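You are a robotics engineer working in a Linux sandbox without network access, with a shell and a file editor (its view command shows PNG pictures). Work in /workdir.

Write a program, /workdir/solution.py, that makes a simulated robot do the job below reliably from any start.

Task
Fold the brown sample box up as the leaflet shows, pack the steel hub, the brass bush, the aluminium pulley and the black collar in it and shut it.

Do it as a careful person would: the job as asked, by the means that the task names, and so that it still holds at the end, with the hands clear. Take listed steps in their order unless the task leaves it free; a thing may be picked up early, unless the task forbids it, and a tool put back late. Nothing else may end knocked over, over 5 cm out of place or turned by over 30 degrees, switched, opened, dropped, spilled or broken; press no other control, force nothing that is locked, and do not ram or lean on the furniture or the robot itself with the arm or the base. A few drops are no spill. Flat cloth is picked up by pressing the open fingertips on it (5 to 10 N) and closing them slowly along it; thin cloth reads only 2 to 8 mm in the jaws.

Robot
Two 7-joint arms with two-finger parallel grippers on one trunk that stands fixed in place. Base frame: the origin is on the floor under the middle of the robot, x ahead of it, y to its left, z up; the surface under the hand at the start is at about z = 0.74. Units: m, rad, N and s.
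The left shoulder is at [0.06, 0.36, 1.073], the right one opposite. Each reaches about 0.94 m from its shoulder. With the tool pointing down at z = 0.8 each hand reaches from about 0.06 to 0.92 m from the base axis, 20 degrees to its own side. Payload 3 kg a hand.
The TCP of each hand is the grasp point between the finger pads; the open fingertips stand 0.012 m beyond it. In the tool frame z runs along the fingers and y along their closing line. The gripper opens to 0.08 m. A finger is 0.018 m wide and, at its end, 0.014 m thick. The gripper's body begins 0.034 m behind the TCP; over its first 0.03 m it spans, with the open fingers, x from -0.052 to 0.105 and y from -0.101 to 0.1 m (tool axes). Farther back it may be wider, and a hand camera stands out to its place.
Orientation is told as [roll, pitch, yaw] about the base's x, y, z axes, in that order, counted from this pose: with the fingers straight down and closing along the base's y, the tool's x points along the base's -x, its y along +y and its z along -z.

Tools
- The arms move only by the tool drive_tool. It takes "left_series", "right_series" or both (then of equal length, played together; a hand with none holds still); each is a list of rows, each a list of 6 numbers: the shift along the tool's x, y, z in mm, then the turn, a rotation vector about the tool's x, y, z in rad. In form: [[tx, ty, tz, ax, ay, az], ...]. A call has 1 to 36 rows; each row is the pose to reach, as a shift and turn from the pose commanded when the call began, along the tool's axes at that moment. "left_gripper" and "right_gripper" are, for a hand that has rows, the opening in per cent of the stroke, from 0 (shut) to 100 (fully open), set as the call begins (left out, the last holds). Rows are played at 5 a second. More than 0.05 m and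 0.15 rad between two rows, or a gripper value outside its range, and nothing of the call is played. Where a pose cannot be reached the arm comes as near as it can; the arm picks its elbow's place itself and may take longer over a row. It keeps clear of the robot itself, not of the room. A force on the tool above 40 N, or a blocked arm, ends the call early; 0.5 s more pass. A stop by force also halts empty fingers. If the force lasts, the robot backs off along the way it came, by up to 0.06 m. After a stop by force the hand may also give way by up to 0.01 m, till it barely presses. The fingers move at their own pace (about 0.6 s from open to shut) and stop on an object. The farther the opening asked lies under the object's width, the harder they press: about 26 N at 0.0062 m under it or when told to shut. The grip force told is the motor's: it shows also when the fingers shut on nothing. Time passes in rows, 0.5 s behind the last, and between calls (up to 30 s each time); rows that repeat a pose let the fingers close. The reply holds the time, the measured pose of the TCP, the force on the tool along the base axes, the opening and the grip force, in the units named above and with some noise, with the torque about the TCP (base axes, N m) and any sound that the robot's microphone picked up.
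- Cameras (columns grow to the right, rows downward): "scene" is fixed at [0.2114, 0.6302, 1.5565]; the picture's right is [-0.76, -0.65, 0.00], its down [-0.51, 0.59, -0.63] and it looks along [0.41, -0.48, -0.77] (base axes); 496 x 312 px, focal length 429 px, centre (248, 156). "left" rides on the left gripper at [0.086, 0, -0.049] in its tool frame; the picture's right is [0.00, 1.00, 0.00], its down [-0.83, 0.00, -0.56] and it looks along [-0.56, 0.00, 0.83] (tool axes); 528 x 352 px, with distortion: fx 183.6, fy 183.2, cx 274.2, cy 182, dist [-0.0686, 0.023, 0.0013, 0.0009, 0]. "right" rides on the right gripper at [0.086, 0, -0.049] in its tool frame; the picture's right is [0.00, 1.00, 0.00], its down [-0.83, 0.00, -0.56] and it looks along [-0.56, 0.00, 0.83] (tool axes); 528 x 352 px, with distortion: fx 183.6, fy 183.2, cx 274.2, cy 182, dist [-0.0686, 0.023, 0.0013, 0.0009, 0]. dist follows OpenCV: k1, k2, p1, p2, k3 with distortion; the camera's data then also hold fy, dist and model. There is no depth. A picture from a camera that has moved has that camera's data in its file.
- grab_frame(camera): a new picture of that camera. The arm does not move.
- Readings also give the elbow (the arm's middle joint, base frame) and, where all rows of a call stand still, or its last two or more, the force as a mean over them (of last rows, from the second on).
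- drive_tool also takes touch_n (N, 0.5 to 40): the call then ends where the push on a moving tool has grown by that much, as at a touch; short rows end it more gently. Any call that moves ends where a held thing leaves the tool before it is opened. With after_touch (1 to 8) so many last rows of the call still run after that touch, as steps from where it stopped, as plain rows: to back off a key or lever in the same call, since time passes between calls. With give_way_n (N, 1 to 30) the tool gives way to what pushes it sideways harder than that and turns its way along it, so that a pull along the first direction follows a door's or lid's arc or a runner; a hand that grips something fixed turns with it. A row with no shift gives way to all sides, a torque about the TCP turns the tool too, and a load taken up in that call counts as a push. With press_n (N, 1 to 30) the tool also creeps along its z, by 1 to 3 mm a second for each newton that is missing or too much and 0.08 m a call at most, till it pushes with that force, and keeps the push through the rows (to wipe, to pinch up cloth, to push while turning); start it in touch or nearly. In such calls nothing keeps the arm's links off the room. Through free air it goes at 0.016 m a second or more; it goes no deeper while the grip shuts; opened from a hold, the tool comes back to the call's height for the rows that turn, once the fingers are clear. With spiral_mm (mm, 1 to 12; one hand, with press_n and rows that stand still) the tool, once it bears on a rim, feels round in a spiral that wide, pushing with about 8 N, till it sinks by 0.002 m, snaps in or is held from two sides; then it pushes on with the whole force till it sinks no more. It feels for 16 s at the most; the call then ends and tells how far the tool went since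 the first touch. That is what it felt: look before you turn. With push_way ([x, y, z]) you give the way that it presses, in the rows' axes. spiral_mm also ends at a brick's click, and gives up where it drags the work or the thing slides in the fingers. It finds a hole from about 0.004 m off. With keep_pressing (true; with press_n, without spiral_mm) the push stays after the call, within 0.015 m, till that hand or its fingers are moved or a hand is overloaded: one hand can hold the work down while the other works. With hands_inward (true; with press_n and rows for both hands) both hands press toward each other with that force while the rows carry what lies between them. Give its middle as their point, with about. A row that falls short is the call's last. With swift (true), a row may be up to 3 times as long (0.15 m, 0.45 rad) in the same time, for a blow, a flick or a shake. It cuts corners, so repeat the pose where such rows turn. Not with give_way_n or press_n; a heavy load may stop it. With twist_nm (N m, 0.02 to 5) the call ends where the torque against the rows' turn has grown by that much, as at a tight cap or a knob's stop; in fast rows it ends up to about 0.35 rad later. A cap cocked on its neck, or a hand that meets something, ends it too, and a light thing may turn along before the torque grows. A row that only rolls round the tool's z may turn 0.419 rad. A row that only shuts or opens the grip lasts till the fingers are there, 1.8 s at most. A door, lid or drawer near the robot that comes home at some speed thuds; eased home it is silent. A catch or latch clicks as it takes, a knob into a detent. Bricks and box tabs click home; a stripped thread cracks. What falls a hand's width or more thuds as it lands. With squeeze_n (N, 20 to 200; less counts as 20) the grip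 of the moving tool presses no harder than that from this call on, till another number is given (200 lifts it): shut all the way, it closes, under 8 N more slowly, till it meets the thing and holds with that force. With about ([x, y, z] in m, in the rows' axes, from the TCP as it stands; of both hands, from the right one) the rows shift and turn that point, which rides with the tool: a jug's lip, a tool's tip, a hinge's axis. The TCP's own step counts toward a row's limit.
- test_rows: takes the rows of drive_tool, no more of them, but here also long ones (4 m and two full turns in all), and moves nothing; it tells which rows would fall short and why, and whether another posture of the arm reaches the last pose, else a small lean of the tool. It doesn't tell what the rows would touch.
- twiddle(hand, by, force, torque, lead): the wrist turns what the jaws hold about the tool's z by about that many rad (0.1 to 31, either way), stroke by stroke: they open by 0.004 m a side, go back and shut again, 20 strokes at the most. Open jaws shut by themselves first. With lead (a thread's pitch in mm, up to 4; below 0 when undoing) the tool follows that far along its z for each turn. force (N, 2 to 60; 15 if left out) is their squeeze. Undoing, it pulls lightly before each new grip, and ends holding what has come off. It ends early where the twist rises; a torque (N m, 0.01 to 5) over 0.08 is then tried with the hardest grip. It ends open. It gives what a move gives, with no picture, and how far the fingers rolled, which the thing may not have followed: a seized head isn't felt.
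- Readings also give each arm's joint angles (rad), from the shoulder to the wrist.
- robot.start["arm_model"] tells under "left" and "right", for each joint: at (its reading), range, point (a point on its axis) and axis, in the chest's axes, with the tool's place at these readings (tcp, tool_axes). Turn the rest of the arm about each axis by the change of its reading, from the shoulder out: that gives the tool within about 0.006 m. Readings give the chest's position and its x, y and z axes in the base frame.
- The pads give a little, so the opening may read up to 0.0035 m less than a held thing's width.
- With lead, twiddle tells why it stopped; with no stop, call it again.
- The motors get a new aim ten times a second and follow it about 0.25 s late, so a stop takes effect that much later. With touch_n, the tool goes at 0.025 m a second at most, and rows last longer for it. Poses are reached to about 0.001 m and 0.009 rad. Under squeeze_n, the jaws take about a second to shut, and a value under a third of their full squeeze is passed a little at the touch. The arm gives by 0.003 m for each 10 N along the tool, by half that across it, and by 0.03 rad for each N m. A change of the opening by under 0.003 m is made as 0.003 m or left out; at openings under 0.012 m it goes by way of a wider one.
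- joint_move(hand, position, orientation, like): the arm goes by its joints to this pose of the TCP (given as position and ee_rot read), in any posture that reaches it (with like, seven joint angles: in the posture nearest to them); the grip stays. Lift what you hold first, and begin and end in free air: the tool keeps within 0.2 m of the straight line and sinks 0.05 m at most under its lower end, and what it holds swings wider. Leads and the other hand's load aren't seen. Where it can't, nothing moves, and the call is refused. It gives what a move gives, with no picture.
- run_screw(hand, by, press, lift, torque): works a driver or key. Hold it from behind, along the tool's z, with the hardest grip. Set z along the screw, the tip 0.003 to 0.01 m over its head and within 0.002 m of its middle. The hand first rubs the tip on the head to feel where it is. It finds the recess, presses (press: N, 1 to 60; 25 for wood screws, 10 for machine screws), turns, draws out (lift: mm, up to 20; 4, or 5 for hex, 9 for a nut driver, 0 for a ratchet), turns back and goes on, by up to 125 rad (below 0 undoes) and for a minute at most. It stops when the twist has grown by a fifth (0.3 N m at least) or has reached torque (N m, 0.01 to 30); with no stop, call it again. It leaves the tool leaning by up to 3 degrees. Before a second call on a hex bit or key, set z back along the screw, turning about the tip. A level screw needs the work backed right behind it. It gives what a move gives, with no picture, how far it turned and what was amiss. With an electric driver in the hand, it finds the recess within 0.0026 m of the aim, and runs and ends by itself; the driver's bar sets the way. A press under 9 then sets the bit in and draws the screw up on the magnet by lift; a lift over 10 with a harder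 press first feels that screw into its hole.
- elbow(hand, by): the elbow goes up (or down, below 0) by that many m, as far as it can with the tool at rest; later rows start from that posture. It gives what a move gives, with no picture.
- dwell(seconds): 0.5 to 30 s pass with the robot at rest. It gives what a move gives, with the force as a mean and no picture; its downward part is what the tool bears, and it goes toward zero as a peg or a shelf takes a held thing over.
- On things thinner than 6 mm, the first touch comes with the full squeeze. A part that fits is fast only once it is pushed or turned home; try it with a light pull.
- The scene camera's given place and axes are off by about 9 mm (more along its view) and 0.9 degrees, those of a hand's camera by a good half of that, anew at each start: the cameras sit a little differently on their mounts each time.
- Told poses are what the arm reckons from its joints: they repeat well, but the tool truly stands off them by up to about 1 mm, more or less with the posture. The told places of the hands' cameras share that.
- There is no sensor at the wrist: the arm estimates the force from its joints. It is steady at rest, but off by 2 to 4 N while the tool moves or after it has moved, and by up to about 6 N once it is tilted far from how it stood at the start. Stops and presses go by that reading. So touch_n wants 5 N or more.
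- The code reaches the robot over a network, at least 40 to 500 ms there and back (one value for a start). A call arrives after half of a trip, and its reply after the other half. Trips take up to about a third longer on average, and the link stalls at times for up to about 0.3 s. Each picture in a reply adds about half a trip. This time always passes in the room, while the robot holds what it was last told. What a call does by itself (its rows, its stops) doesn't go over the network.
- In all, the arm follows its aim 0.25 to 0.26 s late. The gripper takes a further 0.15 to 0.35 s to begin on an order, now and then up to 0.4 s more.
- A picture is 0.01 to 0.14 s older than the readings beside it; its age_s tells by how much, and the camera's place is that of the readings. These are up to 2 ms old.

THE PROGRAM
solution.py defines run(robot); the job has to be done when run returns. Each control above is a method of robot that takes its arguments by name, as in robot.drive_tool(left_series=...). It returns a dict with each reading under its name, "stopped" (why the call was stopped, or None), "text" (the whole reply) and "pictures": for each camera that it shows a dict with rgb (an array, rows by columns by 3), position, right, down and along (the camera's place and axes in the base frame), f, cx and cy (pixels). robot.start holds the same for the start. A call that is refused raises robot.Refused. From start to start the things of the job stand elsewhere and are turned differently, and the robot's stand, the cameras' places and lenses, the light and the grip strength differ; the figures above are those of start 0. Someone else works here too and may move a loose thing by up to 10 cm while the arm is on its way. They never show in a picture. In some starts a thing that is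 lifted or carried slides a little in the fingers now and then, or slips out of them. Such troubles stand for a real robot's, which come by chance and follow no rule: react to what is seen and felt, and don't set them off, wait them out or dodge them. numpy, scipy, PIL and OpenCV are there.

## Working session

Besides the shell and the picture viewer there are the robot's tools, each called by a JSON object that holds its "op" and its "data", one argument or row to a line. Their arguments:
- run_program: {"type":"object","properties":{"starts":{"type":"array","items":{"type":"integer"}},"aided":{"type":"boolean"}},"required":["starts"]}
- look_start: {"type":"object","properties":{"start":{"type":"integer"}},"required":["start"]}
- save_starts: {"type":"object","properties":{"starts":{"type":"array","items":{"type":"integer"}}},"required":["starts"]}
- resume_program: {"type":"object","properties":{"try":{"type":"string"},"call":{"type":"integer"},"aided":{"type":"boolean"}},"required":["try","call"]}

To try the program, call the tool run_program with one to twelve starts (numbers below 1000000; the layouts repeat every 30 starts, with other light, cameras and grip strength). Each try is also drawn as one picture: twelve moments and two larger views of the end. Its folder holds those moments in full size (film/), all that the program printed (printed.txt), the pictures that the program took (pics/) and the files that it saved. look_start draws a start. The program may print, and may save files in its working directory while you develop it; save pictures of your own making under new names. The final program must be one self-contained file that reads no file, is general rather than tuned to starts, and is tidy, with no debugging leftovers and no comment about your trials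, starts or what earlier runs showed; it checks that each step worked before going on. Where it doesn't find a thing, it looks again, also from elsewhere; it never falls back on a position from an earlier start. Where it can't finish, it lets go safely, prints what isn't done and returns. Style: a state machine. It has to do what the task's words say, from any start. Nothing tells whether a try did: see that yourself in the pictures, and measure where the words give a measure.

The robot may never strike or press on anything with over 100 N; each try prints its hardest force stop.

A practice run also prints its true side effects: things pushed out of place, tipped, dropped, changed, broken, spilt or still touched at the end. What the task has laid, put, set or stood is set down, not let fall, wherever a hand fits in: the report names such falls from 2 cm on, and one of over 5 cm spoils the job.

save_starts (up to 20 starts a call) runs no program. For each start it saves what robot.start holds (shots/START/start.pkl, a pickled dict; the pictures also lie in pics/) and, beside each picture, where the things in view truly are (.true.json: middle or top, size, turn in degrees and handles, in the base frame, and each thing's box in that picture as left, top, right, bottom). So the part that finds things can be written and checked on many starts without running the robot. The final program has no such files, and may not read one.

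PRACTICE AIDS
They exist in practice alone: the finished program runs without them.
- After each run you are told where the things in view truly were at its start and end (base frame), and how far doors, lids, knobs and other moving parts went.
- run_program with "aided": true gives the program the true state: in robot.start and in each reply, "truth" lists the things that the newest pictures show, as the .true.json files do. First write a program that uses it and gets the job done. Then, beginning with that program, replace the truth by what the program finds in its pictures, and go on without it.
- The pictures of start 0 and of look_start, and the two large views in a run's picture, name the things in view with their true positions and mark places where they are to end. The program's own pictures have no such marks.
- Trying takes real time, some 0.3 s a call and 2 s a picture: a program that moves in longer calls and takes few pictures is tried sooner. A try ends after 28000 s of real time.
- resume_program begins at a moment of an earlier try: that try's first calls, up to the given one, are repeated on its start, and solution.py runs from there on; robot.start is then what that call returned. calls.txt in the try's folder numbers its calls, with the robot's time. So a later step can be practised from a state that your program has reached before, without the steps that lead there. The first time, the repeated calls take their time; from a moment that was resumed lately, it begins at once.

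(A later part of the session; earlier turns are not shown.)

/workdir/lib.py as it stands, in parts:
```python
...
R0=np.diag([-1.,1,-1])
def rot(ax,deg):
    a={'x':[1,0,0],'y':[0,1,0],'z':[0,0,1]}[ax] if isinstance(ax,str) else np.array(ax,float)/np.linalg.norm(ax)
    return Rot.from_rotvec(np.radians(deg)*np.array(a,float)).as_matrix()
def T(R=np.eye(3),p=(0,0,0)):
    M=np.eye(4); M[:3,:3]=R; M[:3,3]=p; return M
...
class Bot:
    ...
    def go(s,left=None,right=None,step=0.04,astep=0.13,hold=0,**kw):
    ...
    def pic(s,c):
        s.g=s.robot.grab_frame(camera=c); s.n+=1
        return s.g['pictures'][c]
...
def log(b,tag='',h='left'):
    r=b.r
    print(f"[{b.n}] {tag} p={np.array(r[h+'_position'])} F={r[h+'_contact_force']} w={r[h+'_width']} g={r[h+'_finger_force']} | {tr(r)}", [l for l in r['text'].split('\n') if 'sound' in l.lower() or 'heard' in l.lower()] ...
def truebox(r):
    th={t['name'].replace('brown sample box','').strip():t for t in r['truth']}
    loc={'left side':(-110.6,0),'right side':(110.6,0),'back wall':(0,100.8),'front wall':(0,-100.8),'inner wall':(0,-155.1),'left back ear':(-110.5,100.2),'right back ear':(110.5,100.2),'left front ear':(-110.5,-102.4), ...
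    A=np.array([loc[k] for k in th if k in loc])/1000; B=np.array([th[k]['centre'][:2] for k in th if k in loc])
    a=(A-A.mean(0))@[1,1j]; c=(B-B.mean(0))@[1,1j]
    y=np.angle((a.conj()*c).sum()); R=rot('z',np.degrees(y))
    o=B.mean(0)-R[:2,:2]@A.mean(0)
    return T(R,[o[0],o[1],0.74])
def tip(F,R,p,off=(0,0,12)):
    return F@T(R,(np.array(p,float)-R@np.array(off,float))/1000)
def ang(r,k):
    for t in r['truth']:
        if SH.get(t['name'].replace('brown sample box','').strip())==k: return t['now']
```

```bash
cd /workdir && ls && cat lib.py && cat solution.py && ls runs
```

```text
__pycache__
fing.pkl
last.sh
lib.py
pics
runs
shots
solution.py
start0
v
vis.py
import numpy as np, cv2, pickle, os
from scipy.spatial.transform import Rotation as Rot
np.set_printoptions(precision=4, suppress=True, linewidth=200)
R0=np.diag([-1.,1,-1])
def rot(ax,deg):
    a={'x':[1,0,0],'y':[0,1,0],'z':[0,0,1]}[ax] if isinstance(ax,str) else np.array(ax,float)/np.linalg.norm(ax)
    return Rot.from_rotvec(np.radians(deg)*np.array(a,float)).as_matrix()
def T(R=np.eye(3),p=(0,0,0)):
    M=np.eye(4); M[:3,:3]=R; M[:3,3]=p; return M
def meas(r,h):
    return T(Rot.from_euler('xyz',r[h+'_ee_rot']).as_matrix()@R0, r[h+'_position'])
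def interp(A,B,t):
    rv=Rot.from_matrix(A[:3,:3].T@B[:3,:3]).as_rotvec()
    return T(A[:3,:3]@Rot.from_rotvec(rv*t).as_matrix(), A[:3,3]*(1-t)+B[:3,3]*t)
def dist(A,B):
    return np.linalg.norm(A[:3,3]-B[:3,3]), Rot.from_matrix(A[:3,:3].T@B[:3,:3]).magnitude()
def row(A,B):
    D=np.linalg.inv(A)@B
    return [float(v) for v in list(D[:3,3]*1000)+list(Rot.from_matrix(D[:3,:3]).as_rotvec())]
class Bot:
    def __init__(s,robot):
        s.robot=robot; s.r=robot.start; s.cmd={h:meas(s.r,h) for h in ('left','right')}; s.n=0
    def go(s,left=None,right=None,step=0.04,astep=0.13,hold=0,**kw):
        W={h:(w if isinstance(w,list) else [w]) for h,w in (('left',left),('right',right)) if w is not None}
        n=max(len(w) for w in W.values())
        for h in W: W[h]=[s.cmd[h]]+W[h]+[W[h][-1]]*(n-len(W[h]))
        P={h:[] for h in W}
        for i in range(n):
            k=1
            for h in W:
                d,a=dist(W[h][i],W[h][i+1]); k=max(k,int(np.ceil(d/step-1e-6)),int(np.ceil(a/astep-1e-6)))
            for h in W: P[h]+=[interp(W[h][i],W[h][i+1],(j+1)/k) for j in range(k)]
        for h in W: P[h]+=[P[h][-1]]*hold
        N=len(next(iter(P.values())))
        for i in range(0,N,36):
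            a={h+'_series':[row(s.cmd[h],p) for p in P[h][i:i+36]] for h in P}
            s.r=s.robot.drive_tool(**a,**kw); s.n+=1
            for h in P: s.cmd[h]=P[h][i:i+36][-1]
            if s.r['stopped']:
                print('STOPPED',s.r['stopped'])
                for h in P: s.cmd[h]=meas(s.r,h)
                break
            for h in P:
                d,a=dist(s.cmd[h],meas(s.r,h))
                if d>0.015 or a>0.1: print('MISSED',h,round(d,4),round(a,3),s.r['text'].split('chest axes')[1][60:],s.r[h+'_joint angles']); raise SystemExit
        return s.r
    def pic(s,c):
        s.g=s.robot.grab_frame(camera=c); s.n+=1
        return s.g['pictures'][c]
SH={'left side':'Ls','right side':'Rs','left front ear':'Lf','right front ear':'Rf','left back ear':'Lb','right back ear':'Rb','front wall':'F','wall top':'Top','inner wall':'In','back wall':'B','lid':'Lid','left lid wing':'Lw','right lid wing':'Rw','lid flap':'Fl'}
def tr(r):
    out=[]
    for t in r.get('truth',[]):
        n=t['name'].replace('brown sample box','').strip()
        if n=='': out.insert(0,f"box{t['centre']} y{t['yaw']} t{t['tilt']}")
        elif n in SH and abs(t['now'])>0.4: out.append(f"{SH[n]}={t['now']}")
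    return ' '.join(out)
def log(b,tag='',h='left'):
    r=b.r
    print(f"[{b.n}] {tag} p={np.array(r[h+'_position'])} F={r[h+'_contact_force']} w={r[h+'_width']} g={r[h+'_finger_force']} | {tr(r)}", [l for l in r['text'].split('\n') if 'sound' in l.lower() or 'heard' in l.lower()] or '')
def truebox(r):
    th={t['name'].replace('brown sample box','').strip():t for t in r['truth']}
    loc={'left side':(-110.6,0),'right side':(110.6,0),'back wall':(0,100.8),'front wall':(0,-100.8),'inner wall':(0,-155.1),'left back ear':(-110.5,100.2),'right back ear':(110.5,100.2),'left front ear':(-110.5,-102.4),'right front ear':(110.5,-102.4),'lid':(0,196.5),'left lid wing':(-100.4,199.3),'right lid wing':(100.4,199.3),'lid flap':(0,287.3),'':(0,0)}
    A=np.array([loc[k] for k in th if k in loc])/1000; B=np.array([th[k]['centre'][:2] for k in th if k in loc])
    a=(A-A.mean(0))@[1,1j]; c=(B-B.mean(0))@[1,1j]
    y=np.angle((a.conj()*c).sum()); R=rot('z',np.degrees(y))
    o=B.mean(0)-R[:2,:2]@A.mean(0)
    return T(R,[o[0],o[1],0.74])
def tip(F,R,p,off=(0,0,12)):
    return F@T(R,(np.array(p,float)-R@np.array(off,float))/1000)
def ang(r,k):
    for t in r['truth']:
        if SH.get(t['name'].replace('brown sample box','').strip())==k: return t['now']
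import sys; sys.path.insert(0,'/workdir')
from lib import *
def run(robot):
    b=Bot(robot)
    b.pic('left'); b.r=robot.dwell(seconds=0.5)
    def frame():
        B=truebox(b.r); return B@T(rot('z',90),[-0.0865,0,0])
    def lift(w0,dw,zp,t0,tilts,gmin):
        H=frame(); L=48.5*np.cos(np.radians(ang(b.r,'Ls')))
        uc=L+2-w0/2
        def pose(z,tilt,w):
            return tip(H,rot('x',tilt)@rot('z',180)@R0,[0,uc-w0/2-10,z],(0,w/2+12,12))
        b.go(left=pose(25,t0,w0-4),left_gripper=w0/.8)
        b.go(left=pose(7,t0,w0-4)); b.go(left=pose(zp,t0,w0-4),step=0.002,hold=1); log(b,'press')
        wc=w0-dw
        b.go(left=pose(zp,t0,w0-4),hold=2,left_gripper=wc/.8); log(b,'close')
        for t in tilts:
            kw={}; w=b.r['left_width']*1000
            if b.r['left_finger_force']<gmin: wc-=3; kw=dict(left_gripper=wc/.8); w-=1
            b.go(left=pose(zp,t,w),astep=0.03,**kw); log(b,f'tilt {t} {b.r["left_ft_torque"][1]}')
        b.go(left=pose(4.5,t,w)); log(b,'unload')
        b.go(left=pose(4.5,t,w),hold=2,left_gripper=100); log(b,'open')
        b.go(left=pose(40,t,w)); log(b,'up')
    lift(79,7,-4,-1,[4,8,12,15,18,21,24,27],6)
    if ang(b.r,'Ls')<22: return
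    H=frame()
    def pose(u,z,a=0): return tip(H@T(rot('x',a),[0,0,.0015]),rot('z',180)@R0,[0,u,z-1.5])
    b.go(left=pose(20,60),left_gripper=100); b.go(left=pose(20,6.5)); log(b,'around')
    for w in [50,35,20,8,0]:
        b.go(left=pose(max(0,w/2-5),6.5),left_gripper=w/.8,hold=2); log(b,f'w {w}')
    b.go(left=pose(0,6.5),left_gripper=40,hold=2); log(b,'open')
    b.go(left=pose(0,6.5),left_gripper=80,hold=2); log(b,'open')
003_start0
004_start13
005_start13
006_start13
007_start13
008_start13
009_start13
010_start13
011_start13
012_start13
013_start13
014_start13
015_start13
016_start13
017_start13
018_start13
```

```bash
cd /workdir && cat vis.py && cat last.sh && ls shots/13 shots/13/pics && cat shots/13/pics/*left.true.json | head -c 5000
```

```text
import numpy as np, cv2, json, pickle
def loadpic(path):
    d=json.load(open(path+'.json')); d={k:(np.array(v) if isinstance(v,list) else v) for k,v in d.items()}
    d['rgb']=cv2.imread(path+'.png')[...,::-1].copy(); return d
def project(c,P):
    P=np.asarray(P,float)-c['position']
    z=P@c['along']; x=P@c['right']/z; y=P@c['down']/z
    if 'dist' in c:
        k1,k2,p1,p2,k3=c['dist']; r2=x*x+y*y; s=1+r2*(k1+r2*(k2+r2*k3))
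        x,y=x*s+2*p1*x*y+p2*(r2+2*x*x), y*s+p1*(r2+2*y*y)+2*p2*x*y
    return np.stack([c['f']*x+c['cx'],c.get('fy',c['f'])*y+c['cy']],-1)
def rectify(c,o,yaw,xr,yr,res,z):
    xs=np.arange(xr[0],xr[1],res); ys=np.arange(yr[1],yr[0],-res)
    X,Y=np.meshgrid(xs,ys); a=np.radians(yaw)
    P=np.stack([o[0]+X*np.cos(a)-Y*np.sin(a),o[1]+X*np.sin(a)+Y*np.cos(a),0*X+z],-1)
    uv=project(c,P).astype(np.float32)
    return cv2.remap(c['rgb'],uv[...,0]-0.5,uv[...,1]-0.5,cv2.INTER_CUBIC)
#!/bin/bash
d=$(ls -dt /workdir/runs/*/ | head -1); echo $d; head -${1:-100} $d/printed.txt | cut -c1-220
shots/13:
pics
start.pkl

shots/13/pics:
000_left.json
000_left.png
000_left.true.json
000_right.json
000_right.png
000_right.true.json
000_scene.json
000_scene.png
000_scene.true.json
{"time_s": 0.0, "things": [{"name": "brown sample box", "centre": [0.508, 0.151, 0.741], "size": [0.173, 0.153, 0.003], "yaw": 0.0, "tilt": 0, "foot_top_z": [0.74, 0.743], "box": [164, 27, 271, 139]}, {"name": "steel hub", "centre": [0.575, -0.122, 0.75], "size": [0.048, 0.048, 0.02], "yaw": 137.0, "tilt": 0, "foot_top_z": [0.74, 0.76], "box": [81, 119, 111, 145]}, {"name": "brown sample box inside", "top": [0.508, 0.153, 0.743], "size": [0.146, 0.116], "yaw": 0.0}, {"name": "brass bush", "centre": [0.431, -0.043, 0.75], "size": [0.032, 0.032, 0.021], "yaw": -177.0, "tilt": 0, "foot_top_z": [0.74, 0.761], "box": [68, 23, 107, 53]}, {"name": "aluminium pulley", "centre": [0.55, -0.251, 0.75], "size": [0.048, 0.048, 0.02], "yaw": -21.0, "tilt": 0, "foot_top_z": [0.74, 0.76], "box": [-8, 104, 39, 136]}, {"name": "black collar", "centre": [0.46, -0.185, 0.748], "size": [0.04, 0.04, 0.017], "yaw": 71.0, "tilt": 0, "foot_top_z": [0.74, 0.757], "box": [-15, 41, 31, 78]}, {"name": "brown sample box back wall", "centre":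 [0.508, 0.252, 0.741], "moves": "turns", "axis": [1.0, 0.0, 0.0], "pivot": [0.508, 0.228, 0.741], "now": -0.0, "shut_open": [90.0, 0.0], "box": [267, 27, 301, 137]}, {"name": "brown sample box right back ear", "centre": [0.618, 0.252, 0.741], "handles": [[0.614, 0.273, 0.741]], "moves": "turns", "axis": [1.0, 0.0, 0.0], "pivot": [0.619, 0.225, 0.741], "now": 0.0, "shut_open": [90.0, 0.0], "box": [269, 137, 297, 157]}, {"name": "brown sample box right side", "centre": [0.619, 0.152, 0.741], "moves": "turns", "axis": [0.0, -1.0, 0.0], "pivot": [0.595, 0.152, 0.741], "now": 0.0, "shut_open": [90.0, 0.0], "box": [196, 137, 270, 159]}, {"name": "brown sample box lid", "centre": [0.508, 0.348, 0.741], "moves": "turns", "axis": [1.0, 0.0, 0.0], "pivot": [0.508, 0.276, 0.741], "now": 0.0, "shut_open": [90.0, 0.0], "box": [295, 29, 397, 136]}, {"name": "brown sample box right lid wing", "centre": [0.608, 0.351, 0.741], "handles": [[0.621, 0.362, 0.741]], "moves": "turns", "axis": [0.0, -1.0, 0.0], "pivot": [0.59, 0.348, 0.741], "now": 0.0, "shut_open": [90.0, 0.0], "box": [298, 133, 364, 153]}, {"name": "brown sample box left back ear", "centre": [0.398, 0.251, 0.741], "handles": [[0.407, 0.272, 0.741]], "moves": "turns", "axis": [1.0, 0.0, 0.0], "pivot": [0.397, 0.224, 0.741], "now": 0.0, "shut_open": [90.0, 0.0], "box": [264, -1, 305, 26]}, {"name": "brown sample box left side", "centre": [0.398, 0.151, 0.741], "moves": "turns", "axis": [0.0, 1.0, 0.0], "pivot": [0.422, 0.151, 0.741], "now": 0.0, "shut_open": [90.0, 0.0], "box": [160, -1, 266, 31]}, {"name": "brown sample box left lid wing", "centre": [0.407, 0.35, 0.741], "handles": [[0.393, 0.361, 0.741]], "moves": "turns", "axis": [0.0, 1.0, 0.0], "pivot": [0.426, 0.347, 0.741], "now": 0.0, "shut_open": [90.0, 0.0], "box":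 [304, -1, 389, 33]}, {"name": "brown sample box front wall", "centre": [0.509, 0.051, 0.741], "moves": "turns", "axis": [-1.0, 0.0, 0.0], "pivot": [0.509, 0.075, 0.741], "now": -0.0, "shut_open": [90.0, 0.0], "box": [132, 30, 197, 141]}, {"name": "brown sample box right front ear", "centre": [0.619, 0.049, 0.741], "handles": [[0.615, 0.027, 0.741]], "moves": "turns", "axis": [-1.0, 0.0, 0.0], "pivot": [0.62, 0.079, 0.741], "now": -0.0, "shut_open": [90.0, 0.0], "box": [167, 140, 201, 160]}]}
```

View /workdir/start0/pics/000_scene.png

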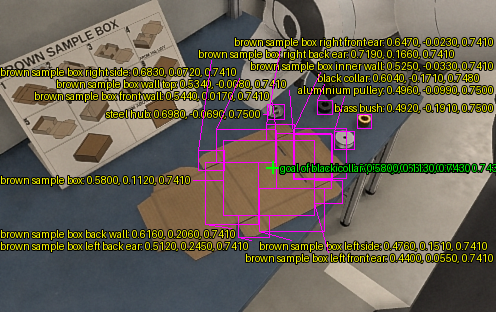

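```bash
cd /workdir && ls v runs/018_start13 runs/018_start13/film && cat runs/018_start13/printed.txt | cut -c1-220; cat runs/018_start13/calls.txt | tail -30 | cut -c1-150
```

```text
runs/018_start13:
calls.txt
film
film.png
pics
printed.txt
solution.py

runs/018_start13/film:
00_48s.png
01_55s.png
02_55s.png
03_61s.png
04_66s.png
05_66s.png
06_73s.png
07_73s.png
08_78s.png
09_86s.png
10_86s.png
11_90s.png

v:
a.png
all0.png
all1.png
all2.png
b.png
s0_left.png
s0_right.png
s0_scene.png
[4] press p=[0.4266 0.1491 0.7534] F=[-4.5, 1.9, 19.8] w=0.0781 g=0.1 | box[0.523, 0.151, 0.741] y1.0 t0 Ls=12.6 
[5] close p=[0.4264 0.1488 0.7535] F=[-3.7, -0.3, 18.6] w=0.0755 g=9.5 | box[0.522, 0.151, 0.741] y1.0 t0 Ls=12.5 
[6] tilt 4 -0.45 p=[0.4282 0.1488 0.7572] F=[-1.9, 0.2, 10.8] w=0.0746 g=7.7 | box[0.522, 0.151, 0.741] y1.0 t0 Ls=20.9 
[7] tilt 8 -0.6 p=[0.4295 0.1487 0.7595] F=[-2.8, -1.4, 10.8] w=0.0736 g=5.3 | box[0.522, 0.151, 0.741] y1.0 t0 Ls=27.3 
[8] tilt 12 -0.5 p=[0.4318 0.1487 0.7632] F=[-2.5, -0.5, 14.4] w=0.0715 g=8.3 | box[0.522, 0.151, 0.741] y1.0 t0 Ls=35.8 
[9] tilt 15 -0.3 p=[0.4335 0.1488 0.7649] F=[-0.5, -1.7, 12.9] w=0.0704 g=4.8 | box[0.522, 0.151, 0.741] y1.0 t0 Ls=40.8 
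[10] tilt 18 -0.58 p=[0.4361 0.1488 0.7673] F=[-5.0, 0.3, 16.0] w=0.0683 g=5.0 | box[0.522, 0.151, 0.741] y1.0 t0 Ls=47.7 
[11] tilt 21 -0.41 p=[0.4383 0.1488 0.7693] F=[-4.7, -2.1, 17.2] w=0.0661 g=7.4 | box[0.522, 0.151, 0.741] y1.0 t0 Ls=53.5 
[12] tilt 24 -0.65 p=[0.4407 0.1491 0.7707] F=[-4.3, -2.1, 15.0] w=0.0642 g=2.7 | box[0.523, 0.151, 0.741] y1.0 t0 Ls=59.0 
[13] tilt 27 -0.5 p=[0.4433 0.1489 0.7724] F=[-4.9, -0.6, 18.1] w=0.0614 g=3.4 | box[0.523, 0.151, 0.741] y1.0 t0 Ls=65.7 
[14] unload p=[0.4425 0.1495 0.7742] F=[1.3, -2.2, -0.3] w=0.0602 g=0.1 | box[0.532, 0.152, 0.742] y2.0 t0 Ls=31.5 
[15] open p=[0.4419 0.1487 0.7768] F=[-0.5, -2.6, 6.5] w=0.0789 g=0.0 | box[0.539, 0.152, 0.741] y2.0 t0 Ls=31.5 
[16] up p=[0.4421 0.1497 0.8095] F=[0.8, -2.2, -1.3] w=0.08 g=0.0 | box[0.539, 0.152, 0.742] y2.0 t0 Ls=31.5 
[18] around p=[0.4337 0.147  0.7585] F=[0.1, -1.1, 0.8] w=0.08 g=0.0 | box[0.539, 0.152, 0.742] y2.0 t0 Ls=31.5 
[19] w 50 p=[0.4338 0.1472 0.7586] F=[-0.1, -0.6, 0.6] w=0.0499 g=0.0 | box[0.539, 0.152, 0.742] y2.0 t0 Ls=31.5 
[20] w 35 p=[0.4413 0.1472 0.7581] F=[-0.2, -0.5, 1.0] w=0.035 g=0.6 | box[0.55, 0.153, 0.742] y3.0 t0 Ls=31.7 
[21] w 20 p=[0.4488 0.1473 0.7596] F=[-0.3, -1.2, 1.6] w=0.021 g=2.5 | box[0.55, 0.153, 0.741] y3.0 t0 Ls=45.7 
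[22] w 8 p=[0.4552 0.1477 0.7601] F=[0.6, 0.6, 4.8] w=0.0086 g=10.5 | box[0.548, 0.153, 0.741] y3.0 t0 Ls=70.3 
[23] w 0 p=[0.4552 0.1477 0.7601] F=[0.7, 0.8, 4.8] w=0.0086 g=10.2 | box[0.548, 0.153, 0.741] y3.0 t0 Ls=70.5 
[24] open p=[0.4552 0.1479 0.7602] F=[-0.3, -0.3, -0.5] w=0.032 g=0.0 | box[0.553, 0.154, 0.742] y3.0 t0 Ls=42.0 
[25] open p=[0.4552 0.1479 0.7602] F=[-0.4, -0.3, -0.2] w=0.064 g=0.1 | box[0.553, 0.154, 0.742] y3.0 t0 Ls=39.7 
25 44.8 s drive_tool
26 46.9 s drive_tool
27 48.4 s drive_tool
28 49.3 s drive_tool
29 49.5 s grab_frame
30 50.7 s dwell
31 52.4 s drive_tool
32 53.3 s drive_tool
33 55.4 s drive_tool
34 57.1 s drive_tool
35 58.3 s drive_tool
36 59.6 s drive_tool
37 60.9 s drive_tool
38 61.9 s drive_tool
39 63.5 s drive_tool
40 65.1 s drive_tool
41 66.2 s drive_tool
42 67.8 s drive_tool
43 68.7 s drive_tool
44 70.3 s drive_tool
45 71.2 s drive_tool
46 72.7 s drive_tool
47 73.8 s drive_tool
48 75.5 s drive_tool
49 76.8 s drive_tool
50 78.0 s drive_tool
51 79.8 s drive_tool
52 85.9 s drive_tool
53 88.0 s drive_tool
54 89.9 s drive_tool
```

View /workdir/shots/13/pics/000_left.png

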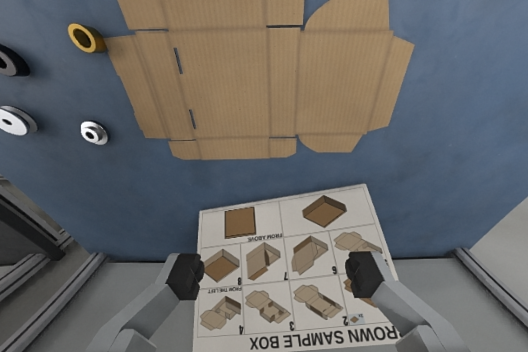

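View /workdir/runs/018_start13/film.png

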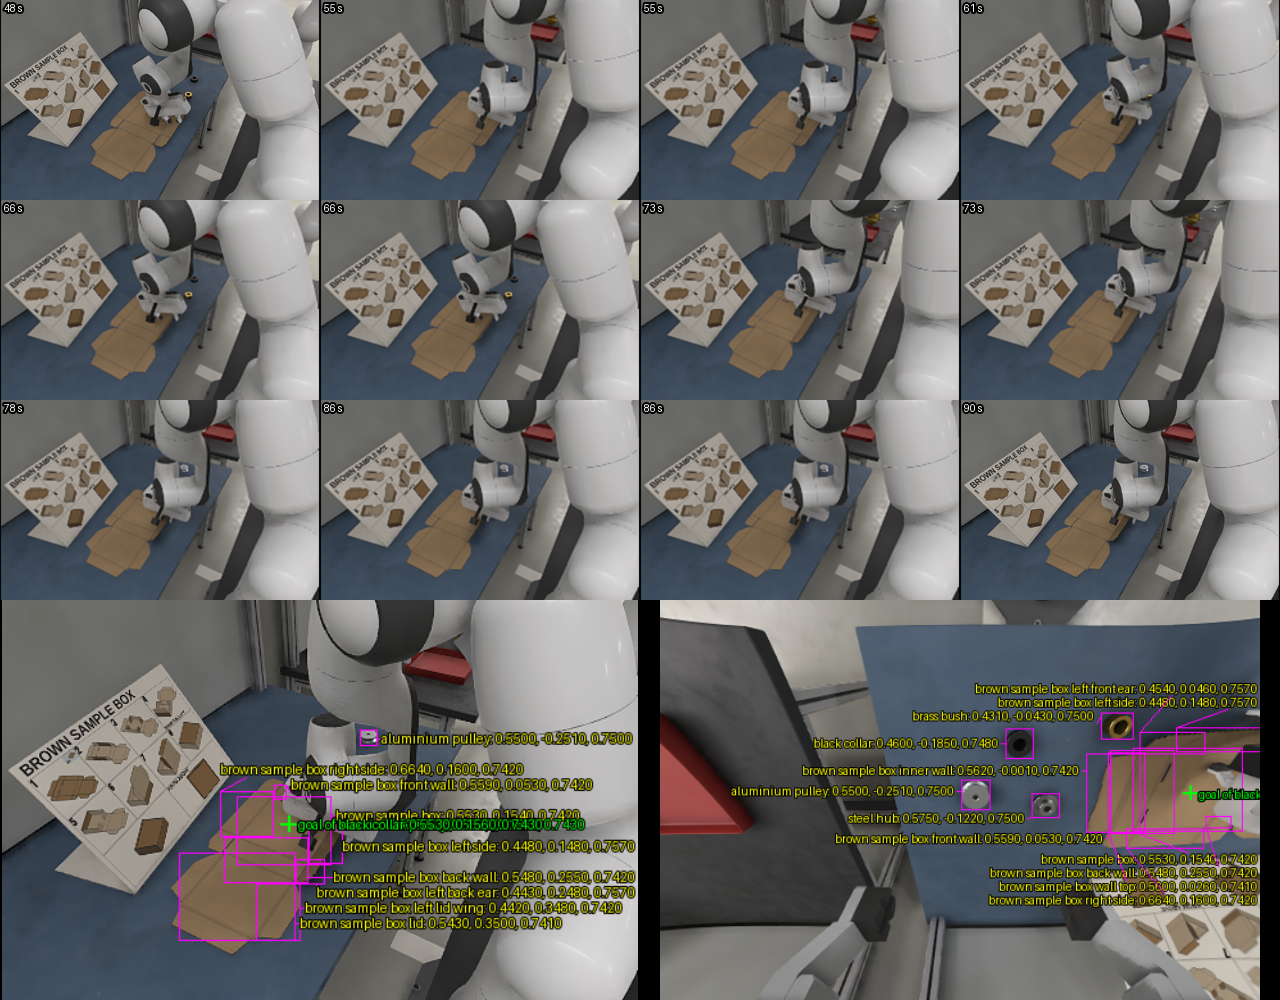

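```bash
cd /workdir && ls -la pics v runs/003_start0/pics | head -50; python -c "
import pickle
s=pickle.load(open('shots/13/start.pkl','rb'))
print(s.keys()); print(s['text'][:3000]); print(s['arm_model'])
"
```

```text
pics:
total 8
drwxr-xr-x 2 agent agent 4096 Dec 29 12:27 .
drwxr-xr-x 8 agent agent 4096 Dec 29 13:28 ..

runs/003_start0/pics:
total 1320
drwxr-xr-x 2 agent agent   4096 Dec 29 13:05 .
drwxr-xr-x 4 agent agent   4096 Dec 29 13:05 ..
-rw-r--r-- 1 agent agent    272 Jan  1  1970 000_left.json
-rw-r--r-- 1 agent agent 215873 Jan  1  1970 000_left.png
-rw-r--r-- 1 agent agent    270 Jan  1  1970 000_right.json
-rw-r--r-- 1 agent agent 225628 Jan  1  1970 000_right.png
-rw-r--r-- 1 agent agent    198 Jan  1  1970 000_scene.json
-rw-r--r-- 1 agent agent 234585 Jan  1  1970 000_scene.png
-rw-r--r-- 1 agent agent    270 Jan  1  1970 002_left.json
-rw-r--r-- 1 agent agent 209687 Jan  1  1970 002_left.png
-rw-r--r-- 1 agent agent    273 Jan  1  1970 004_left.json
-rw-r--r-- 1 agent agent 216529 Jan  1  1970 004_left.png
-rw-r--r-- 1 agent agent    265 Jan  1  1970 008_left.json
-rw-r--r-- 1 agent agent 202579 Jan  1  1970 008_left.png

v:
total 14088
drwxr-xr-x 2 agent agent    4096 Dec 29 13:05 .
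drwxr-xr-x 8 agent agent    4096 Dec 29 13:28 ..
-rw-r--r-- 1 agent agent 1811316 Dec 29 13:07 a.png
-rw-r--r-- 1 agent agent 2508140 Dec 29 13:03 all0.png
-rw-r--r-- 1 agent agent 2393685 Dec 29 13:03 all1.png
-rw-r--r-- 1 agent agent 2474412 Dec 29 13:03 all2.png
-rw-r--r-- 1 agent agent 1230432 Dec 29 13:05 b.png
-rw-r--r-- 1 agent agent 1246696 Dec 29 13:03 s0_left.png
-rw-r--r-- 1 agent agent 1324800 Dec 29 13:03 s0_right.png
-rw-r--r-- 1 agent agent 1407183 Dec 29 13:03 s0_scene.png
dict_keys(['stopped', 'text', 'clock', 'left_position', 'left_ee_rot', 'left_contact_force', 'left_ft_torque', 'left_width', 'left_finger_force', 'left_joint angles', 'left_elbow', 'right_position', 'right_ee_rot', 'right_contact_force', 'right_ft_torque', 'right_width', 'right_finger_force', 'right_joint angles', 'right_elbow', 'chest position', 'chest axes', 'pictures', 'arm_model'])
clock: 0.0
left_position: [0.5515, 0.2344, 1.0462]
left_ee_rot: [0.0, 0.002, 0.0]
left_contact_force: [0.0, 0.0, 0.0]
left_ft_torque: [0.0, 0.0, 0.0]
left_width: 0.08
left_finger_force: 0.0
left_joint angles: [0.159, -0.093, 0.089, 2.244, 0.01, 0.99, 0.243]
left_elbow: [0.1109, 0.3439, 1.395]
right_position: [0.4503, -0.255, 1.0186]
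right_ee_rot: [0.0, -0.002, 0.0]
right_contact_force: [0.0, 0.0, 0.0]
right_ft_torque: [0.0, 0.0, 0.0]
right_width: 0.08
right_finger_force: 0.1
right_joint angles: [0.133, -0.374, 0.129, 2.606, 0.059, 0.906, 0.216]
right_elbow: [0.0201, -0.3551, 1.397]
chest position: [-0.0001, -0.0001, 1.0728]
chest axes: [[1.0, 0.0, 0.0], [0.0, 1.0, 0.0], [0.0, 0.0, 1.0]]
{'left': {'at': [0.159, -0.0918, 0.08954, 2.24414, 0.00977, 0.99047, 0.2433], 'range': [[-2.86234, 2.86234], [-1.72788, 1.72788], [-2.86234, 2.86234], [0.10472, 3.03687], [-2.86234, 2.86234], [-0.57596, 3.12414], [-3.64774, 2.07694]], 'point': [[0.06, 0.36, 0.0], [0.06, 0.36, 0.0], [0.0314, 0.3646, 0.3147], [0.111, 0.3443, 0.3222], [0.4662, 0.2555, 0.1801], [0.4662, 0.2555, 0.1801], [0.5515, 0.2344, 0.073]], 'axis': [[0.0, 0.0, -1.0], [0.1584, 0.9874, 0.0], [0.0905, -0.0145, -0.9958], [0.2456, 0.9693, 0.0082], [-0.811, 0.2008, 0.5496], [0.2404, 0.9707, 0.0001], [0.0015, -0.0004, 1.0]], 'slides': [False, False, False, False, False, False, False], 'tcp': [0.5514, 0.2345, -0.027], 'tool_axes': [[-1.0, -0.0005, 0.0015], [-0.0005, 1.0, 0.0004], [-0.0015, 0.0004, -1.0]]}, 'right': {'at': [0.13282, -0.37298, 0.12898, 2.6056, 0.05986, 0.9053, 0.21677], 'range': [[-2.86234, 2.86234], [-1.72788, 1.72788], [-2.86234, 2.86234], [0.10472, 3.03687], [-2.86234, 2.86234], [-0.57596, 3.12414], [-3.64774, 2.07694]], 'point': [[0.06, -0.36, 0.0], [0.06, -0.36, 0.0], [-0.0542, -0.3752, 0.2943], [0.02, -0.3546, 0.3241], [0.3639, -0.2741, 0.1524], [0.3639, -0.2741, 0.1524], [0.45, -0.2551, 0.0455]], 'axis': [[0.0, 0.0, 1.0], [-0.1323, 0.9912, 0.0], [-0.3612, -0.0482, 0.9312], [-0.2499, 0.9671, -0.0469], [0.7694, 0.169, -0.6161], [-0.2143, 0.9768, 0.0003], [0.0017, 0.0006, -1.0]], 'slides': [False, False, False, False, False, False, False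], 'tcp': [0.4502, -0.2551, -0.0545], 'tool_axes': [[-1.0, 0.0008, -0.0017], [0.0008, 1.0, 0.0006], [0.0017, 0.0006, -1.0]]}}
```

```bash
cd /workdir && cat > solution.py <<'EOF'
import sys; sys.path.insert(0,'/workdir')
from lib import *
def run(robot):
    b=Bot(robot)
    b.pic('left'); b.r=robot.dwell(seconds=0.5)
    H=truebox(b.r)@T(rot('z',90),[-0.0865,0,0])
    L=48.5*np.cos(np.radians(ang(b.r,'Ls')))
    w0=79; uA=L+2-w0-10; zp=-4
    def pose(z,tilt,w):
        return tip(H,rot('x',tilt)@rot('z',180)@R0,[0,uA,z],(0,w/2+12,12))
    b.go(left=pose(25,-1,w0-4),left_gripper=w0/.8)
    b.go(left=pose(7,-1,w0-4)); b.go(left=pose(zp,-1,w0-4),step=0.002,hold=1)
    wc=72
    b.go(left=pose(zp,-1,w0-4),hold=2,left_gripper=wc/.8); log(b,'close')
    for t,wc in [(6,72),(12,69),(17,66),(21,62),(24,57),(24,51),(24,45),(24,39),(24,33),(24,28),(24,24)]:
        b.go(left=pose(zp,t,wc+1),astep=0.04,left_gripper=wc/.8,hold=1); log(b,f'tilt {t} {wc}')
    b.r=robot.dwell(seconds=10); log(b,'dwell')
    for wc in [34,46,60]:
        b.go(left=pose(zp,24,wc),left_gripper=wc/.8,hold=1); log(b,f'open {wc}')
    b.r=robot.dwell(seconds=10); log(b,'dwell')
    for wc in [48,36,26,22,19,16,13,24,36,48]:
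        b.go(left=pose(zp,24,wc),left_gripper=wc/.8,hold=1); log(b,f'w {wc}')
    b.r=robot.dwell(seconds=10); log(b,'dwell')
EOF
```

```text
(no output)
```

{"op": "resume_program", "data": {
  "try": "012_start13",
  "call": 28,
  "aided": true
}}

```text
start 13: the program ran to its end; ended at 121 s after 33 calls; force stops 1, the hardest at 40 N; side effects: sample box is still touched; picture: runs/019_start13/film.png
truly, at the start (base frame, m): brown sample box middle [0.508, 0.151, 0.741], turned 0.0 degrees; steel hub middle [0.575, -0.122, 0.75], turned 137.0 degrees; brown sample box inside top [0.508, 0.153, 0.743], turned 0.0 degrees; brass bush middle [0.431, -0.043, 0.75], turned -177.0 degrees; aluminium pulley middle [0.55, -0.251, 0.75], turned -21.0 degrees; black collar middle [0.46, -0.185, 0.748], turned 71.0 degrees; brown sample box back wall middle [0.508, 0.252, 0.741], turned to -0.0 degrees (shut 90.0, open 0.0); brown sample box right back ear middle [0.618, 0.252, 0.741], turned to 0.0 degrees (shut 90.0, open 0.0); brown sample box right side middle [0.619, 0.152, 0.741], turned to 0.0 degrees (shut 90.0, open 0.0); brown sample box lid middle [0.508, 0.348, 0.741], turned to 0.0 degrees (shut 90.0, open 0.0); brown sample box right lid wing middle [0.608, 0.351, 0.741], turned to 0.0 degrees (shut 90.0, open 0.0); brown sample box left back ear middle [0.398, 0.251, 0.741], turned to 0.0 degrees (shut 90.0, open 0.0); brown sample box left side middle [0.398, 0.151, 0.741], turned to 0.0 degrees (shut 90.0, open 0.0); brown sample box left lid wing middle [0.407, 0.35, 0.741], turned to 0.0 degrees (shut 90.0, open 0.0); brown sample box front wall middle [0.509, 0.051, 0.741], turned to -0.0 degrees (shut 90.0, open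 0.0); brown sample box right front ear middle [0.619, 0.049, 0.741], turned to -0.0 degrees (shut 90.0, open 0.0)
truly, at the end (base frame, m): brown sample box middle [0.549, 0.152, 0.741], turned 2.0 degrees; steel hub middle [0.575, -0.122, 0.75], turned 137.0 degrees; brown sample box inside top [0.549, 0.154, 0.743], turned 2.0 degrees; brass bush middle [0.431, -0.043, 0.75], turned -177.0 degrees; aluminium pulley middle [0.55, -0.251, 0.75], turned -21.0 degrees; black collar middle [0.46, -0.185, 0.748], turned 71.0 degrees; brown sample box left side middle [0.44, 0.148, 0.749], turned to 17.9 degrees (shut 90.0, open 0.0); brown sample box left back ear middle [0.436, 0.248, 0.749], turned to 0.0 degrees (shut 90.0, open 0.0); brown sample box left front ear middle [0.444, 0.045, 0.749], turned to 0.0 degrees (shut 90.0, open 0.0); brown sample box back wall middle [0.545, 0.253, 0.742], turned to 0.1 degrees (shut 90.0, open 0.0); brown sample box front wall middle [0.553, 0.051, 0.742], turned to 0.1 degrees (shut 90.0, open 0.0); brown sample box wall top middle [0.554, 0.024, 0.742], turned to 0.0 degrees (shut 90.0, open 0.0); brown sample box inner wall middle [0.555, -0.003, 0.742], turned to 0.0 degrees (shut 90.0, open 0.0); brown sample box left lid wing middle [0.441, 0.347, 0.742], turned to 0.0 degrees (shut 90.0, open 0.0); brown sample box right side middle [0.66, 0.156, 0.742], turned to 0.0 degrees (shut 90.0, open 0.0); brown sample box lid middle [0.542, 0.348, 0.742], turned to -0.1 degrees (shut 90.0, open 0.0)
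truly, parts that move: brown sample box back wall turns from 90 (shut) to 0 (open) degrees: -0 at the start, -0 to 0.1 on the way, 0.1 at the end; brown sample box right back ear turns from 90 (shut) to 0 (open) degrees: 0 at the start, 0 to 0 on the way, 0 at the end; brown sample box right side turns from 90 (shut) to 0 (open) degrees: 0 at the start, 0 to 0 on the way, 0 at the end; brown sample box lid turns from 90 (shut) to 0 (open) degrees: 0 at the start, -0.1 to 0 on the way, -0.1 at the end; brown sample box right lid wing turns from 90 (shut) to 0 (open) degrees: 0 at the start, 0 to 0 on the way, 0 at the end; brown sample box left back ear turns from 90 (shut) to 0 (open) degrees: 0 at the start, 0 to 0 on the way, 0 at the end; brown sample box left side turns from 90 (shut) to 0 (open) degrees: 0 at the start, 0 to 43.6 on the way, 17.9 at the end; brown sample box left lid wing turns from 90 (shut) to 0 (open) degrees: 0 at the start, 0 to 0 on the way, 0 at the end
49 g=0.1 | box[0.548, 0.153, 0.741] y3.0 t0 Ls=17.9 
[12] tilt 24 45 p=[0.4488 0.1492 0.7663] F=[-5.4, -2.4, 16.6] w=0.043 g=0.1 | box[0.548, 0.153, 0.741] y3.0 t0 Ls=17.9 
[13] tilt 24 39 p=[0.4513 0.1491 0.7652] F=[-4.1, -2.0, 16.2] w=0.0371 g=0.0 | box[0.548, 0.153, 0.741] y3.0 t0 Ls=17.9 
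[14] tilt 24 33 p=[0.454  0.1492 0.7641] F=[-4.5, -3.1, 17.3] w=0.031 g=0.1 | box[0.548, 0.153, 0.741] y3.0 t0 Ls=17.9 
[15] tilt 24 28 p=[0.4569 0.1492 0.7631] F=[-2.3, -3.3, 15.9] w=0.0262 g=0.1 | box[0.548, 0.153, 0.741] y3.0 t0 Ls=17.9 
[16] tilt 24 24 p=[0.4589 0.1493 0.7622] F=[-2.9, -1.5, 16.3] w=0.0214 g=0.0 | box[0.548, 0.153, 0.741] y3.0 t0 Ls=17.9 
[16] dwell p=[0.4592 0.1493 0.7622] F=[-2.3, -1.4, 16.2] w=0.0216 g=0.0 | box[0.548, 0.153, 0.741] y3.0 t0 Ls=17.9 
[17] open 34 p=[0.4546 0.149  0.764 ] F=[-1.2, -1.4, 15.1] w=0.0317 g=0.0 | box[0.549, 0.153, 0.741] y3.0 t0 Ls=17.9 
[18] open 46 p=[0.4497 0.1489 0.7666] F=[1.3, -1.7, 13.4] w=0.0443 g=0.1 | box[0.55, 0.153, 0.741] y3.0 t0 Ls=17.9 
[19] open 60 p=[0.4428 0.1485 0.7689] F=[-3.4, -3.3, 16.4] w=0.0582 g=0.1 | box[0.549, 0.152, 0.741] y3.0 t0 Ls=17.9 
[19] dwell p=[0.4432 0.1486 0.769 ] F=[-2.3, -3.0, 16.3] w=0.0584 g=0.1 | box[0.549, 0.152, 0.741] y3.0 t0 Ls=17.9 
[20] w 48 p=[0.4499 0.1489 0.7671] F=[0.2, -2.8, 17.3] w=0.047 g=0.0 | box[0.551, 0.152, 0.741] y3.0 t0 Ls=17.9 
[21] w 36 p=[0.4546 0.149  0.7645] F=[-2.5, -2.2, 17.8] w=0.0344 g=0.1 | box[0.55, 0.152, 0.741] y3.0 t0 Ls=17.9 
[22] w 26 p=[0.4581 0.1491 0.7625] F=[-3.5, -0.8, 18.7] w=0.0243 g=0.0 | box[0.549, 0.152, 0.741] y3.0 t0 Ls=17.9 
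[23] w 22 p=[0.46   0.1492 0.7618] F=[-3.3, -1.4, 17.9] w=0.0195 g=0.1 | box[0.549, 0.152, 0.741] y3.0 t0 Ls=17.9 
[24] w 19 p=[0.4604 0.1492 0.7615] F=[-6.3, -2.2, 20.1] w=0.0189 g=0.0 | box[0.549, 0.152, 0.741] y3.0 t0 Ls=17.9 
[25] w 16 p=[0.4634 0.1492 0.7606] F=[-3.7, -3.0, 19.6] w=0.0139 g=0.0 | box[0.549, 0.152, 0.741] y2.0 t0 Ls=17.9 
[26] w 13 p=[0.4637 0.1492 0.7605] F=[-6.2, -3.4, 20.0] w=0.0134 g=0.1 | box[0.549, 0.152, 0.741] y2.0 t0 Ls=17.9 
[27] w 24 p=[0.4598 0.149  0.7622] F=[-1.1, -3.7, 16.9] w=0.0227 g=0.1 | box[0.55, 0.152, 0.741] y2.0 t0 Ls=17.9 
[28] w 36 p=[0.4546 0.1491 0.7646] F=[1.9, -1.6, 17.9] w=0.0339 g=0.0 | box[0.55, 0.152, 0.741] y2.0 t0 Ls=17.9 
[29] w 48 p=[0.448  0.149  0.7669] F=[-2.8, -1.5, 19.0] w=0.0456 g=0.1 | box[0.549, 0.152, 0.741] y2.0 t0 Ls=17.9 
[29] dwell p=[0.4485 0.149  0.7669] F=[-1.7, -1.6, 18.6] w=0.0459 g=0.1 | box[0.549, 0.152, 0.741] y2.0 t0 Ls=17.9
```

```bash
cd /workdir && ./last.sh 9; ls runs/019_start13/film
```

```text
/workdir/runs/019_start13/
STOPPED stopped in row 1 (left hand): the force on the tool passed its limit at 40 N (the readings are from after the stop); the commanded pose is now the measured one
[5] close p=[0.4271 0.149  0.7541] F=[1.0, -1.5, 0.5] w=0.0749 g=0.5 | box[0.527, 0.152, 0.742] y2.0 t0 Ls=12.9 
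[6] tilt 6 72 p=[0.4299 0.1494 0.7583] F=[-0.5, -0.7, 13.2] w=0.0718 g=0.1 | box[0.526, 0.151, 0.741] y1.0 t0 Ls=16.4 
[7] tilt 12 69 p=[0.4327 0.1493 0.7624] F=[-5.7, 0.2, 13.4] w=0.0701 g=3.2 | box[0.527, 0.151, 0.741] y1.0 t0 Ls=26.5 
[8] tilt 17 66 p=[0.4362 0.1491 0.7664] F=[-6.0, -1.2, 16.8] w=0.0678 g=5.0 | box[0.527, 0.151, 0.741] y1.0 t0 Ls=36.0 
[9] tilt 21 62 p=[0.4393 0.149  0.7694] F=[-5.2, -1.2, 18.2] w=0.0654 g=10.5 | box[0.528, 0.151, 0.741] y1.0 t0 Ls=43.6 
[10] tilt 24 57 p=[0.4425 0.1495 0.7686] F=[-6.5, -1.9, 17.1] w=0.0541 g=0.0 | box[0.546, 0.154, 0.741] y3.0 t0 Ls=17.9 
[11] tilt 24 51 p=[0.4462 0.1493 0.7677] F=[-5.8, -1.4, 16.5] w=0.049 g=0.1 | box[0.548, 0.153, 0.741] y3.0 t0 Ls=17.9 
[12] tilt 24 45 p=[0.4488 0.1492 0.7663] F=[-5.4, -2.4, 16.6] w=0.043 g=0.1 | box[0.548, 0.153, 0.741] y3.0 t0 Ls=17.9 
00_48s.png
01_55s.png
02_61s.png
03_67s.png
04_72s.png
05_83s.png
06_83s.png
07_98s.png
08_103s.png
09_109s.png
10_121s.png
11_121s.png
```

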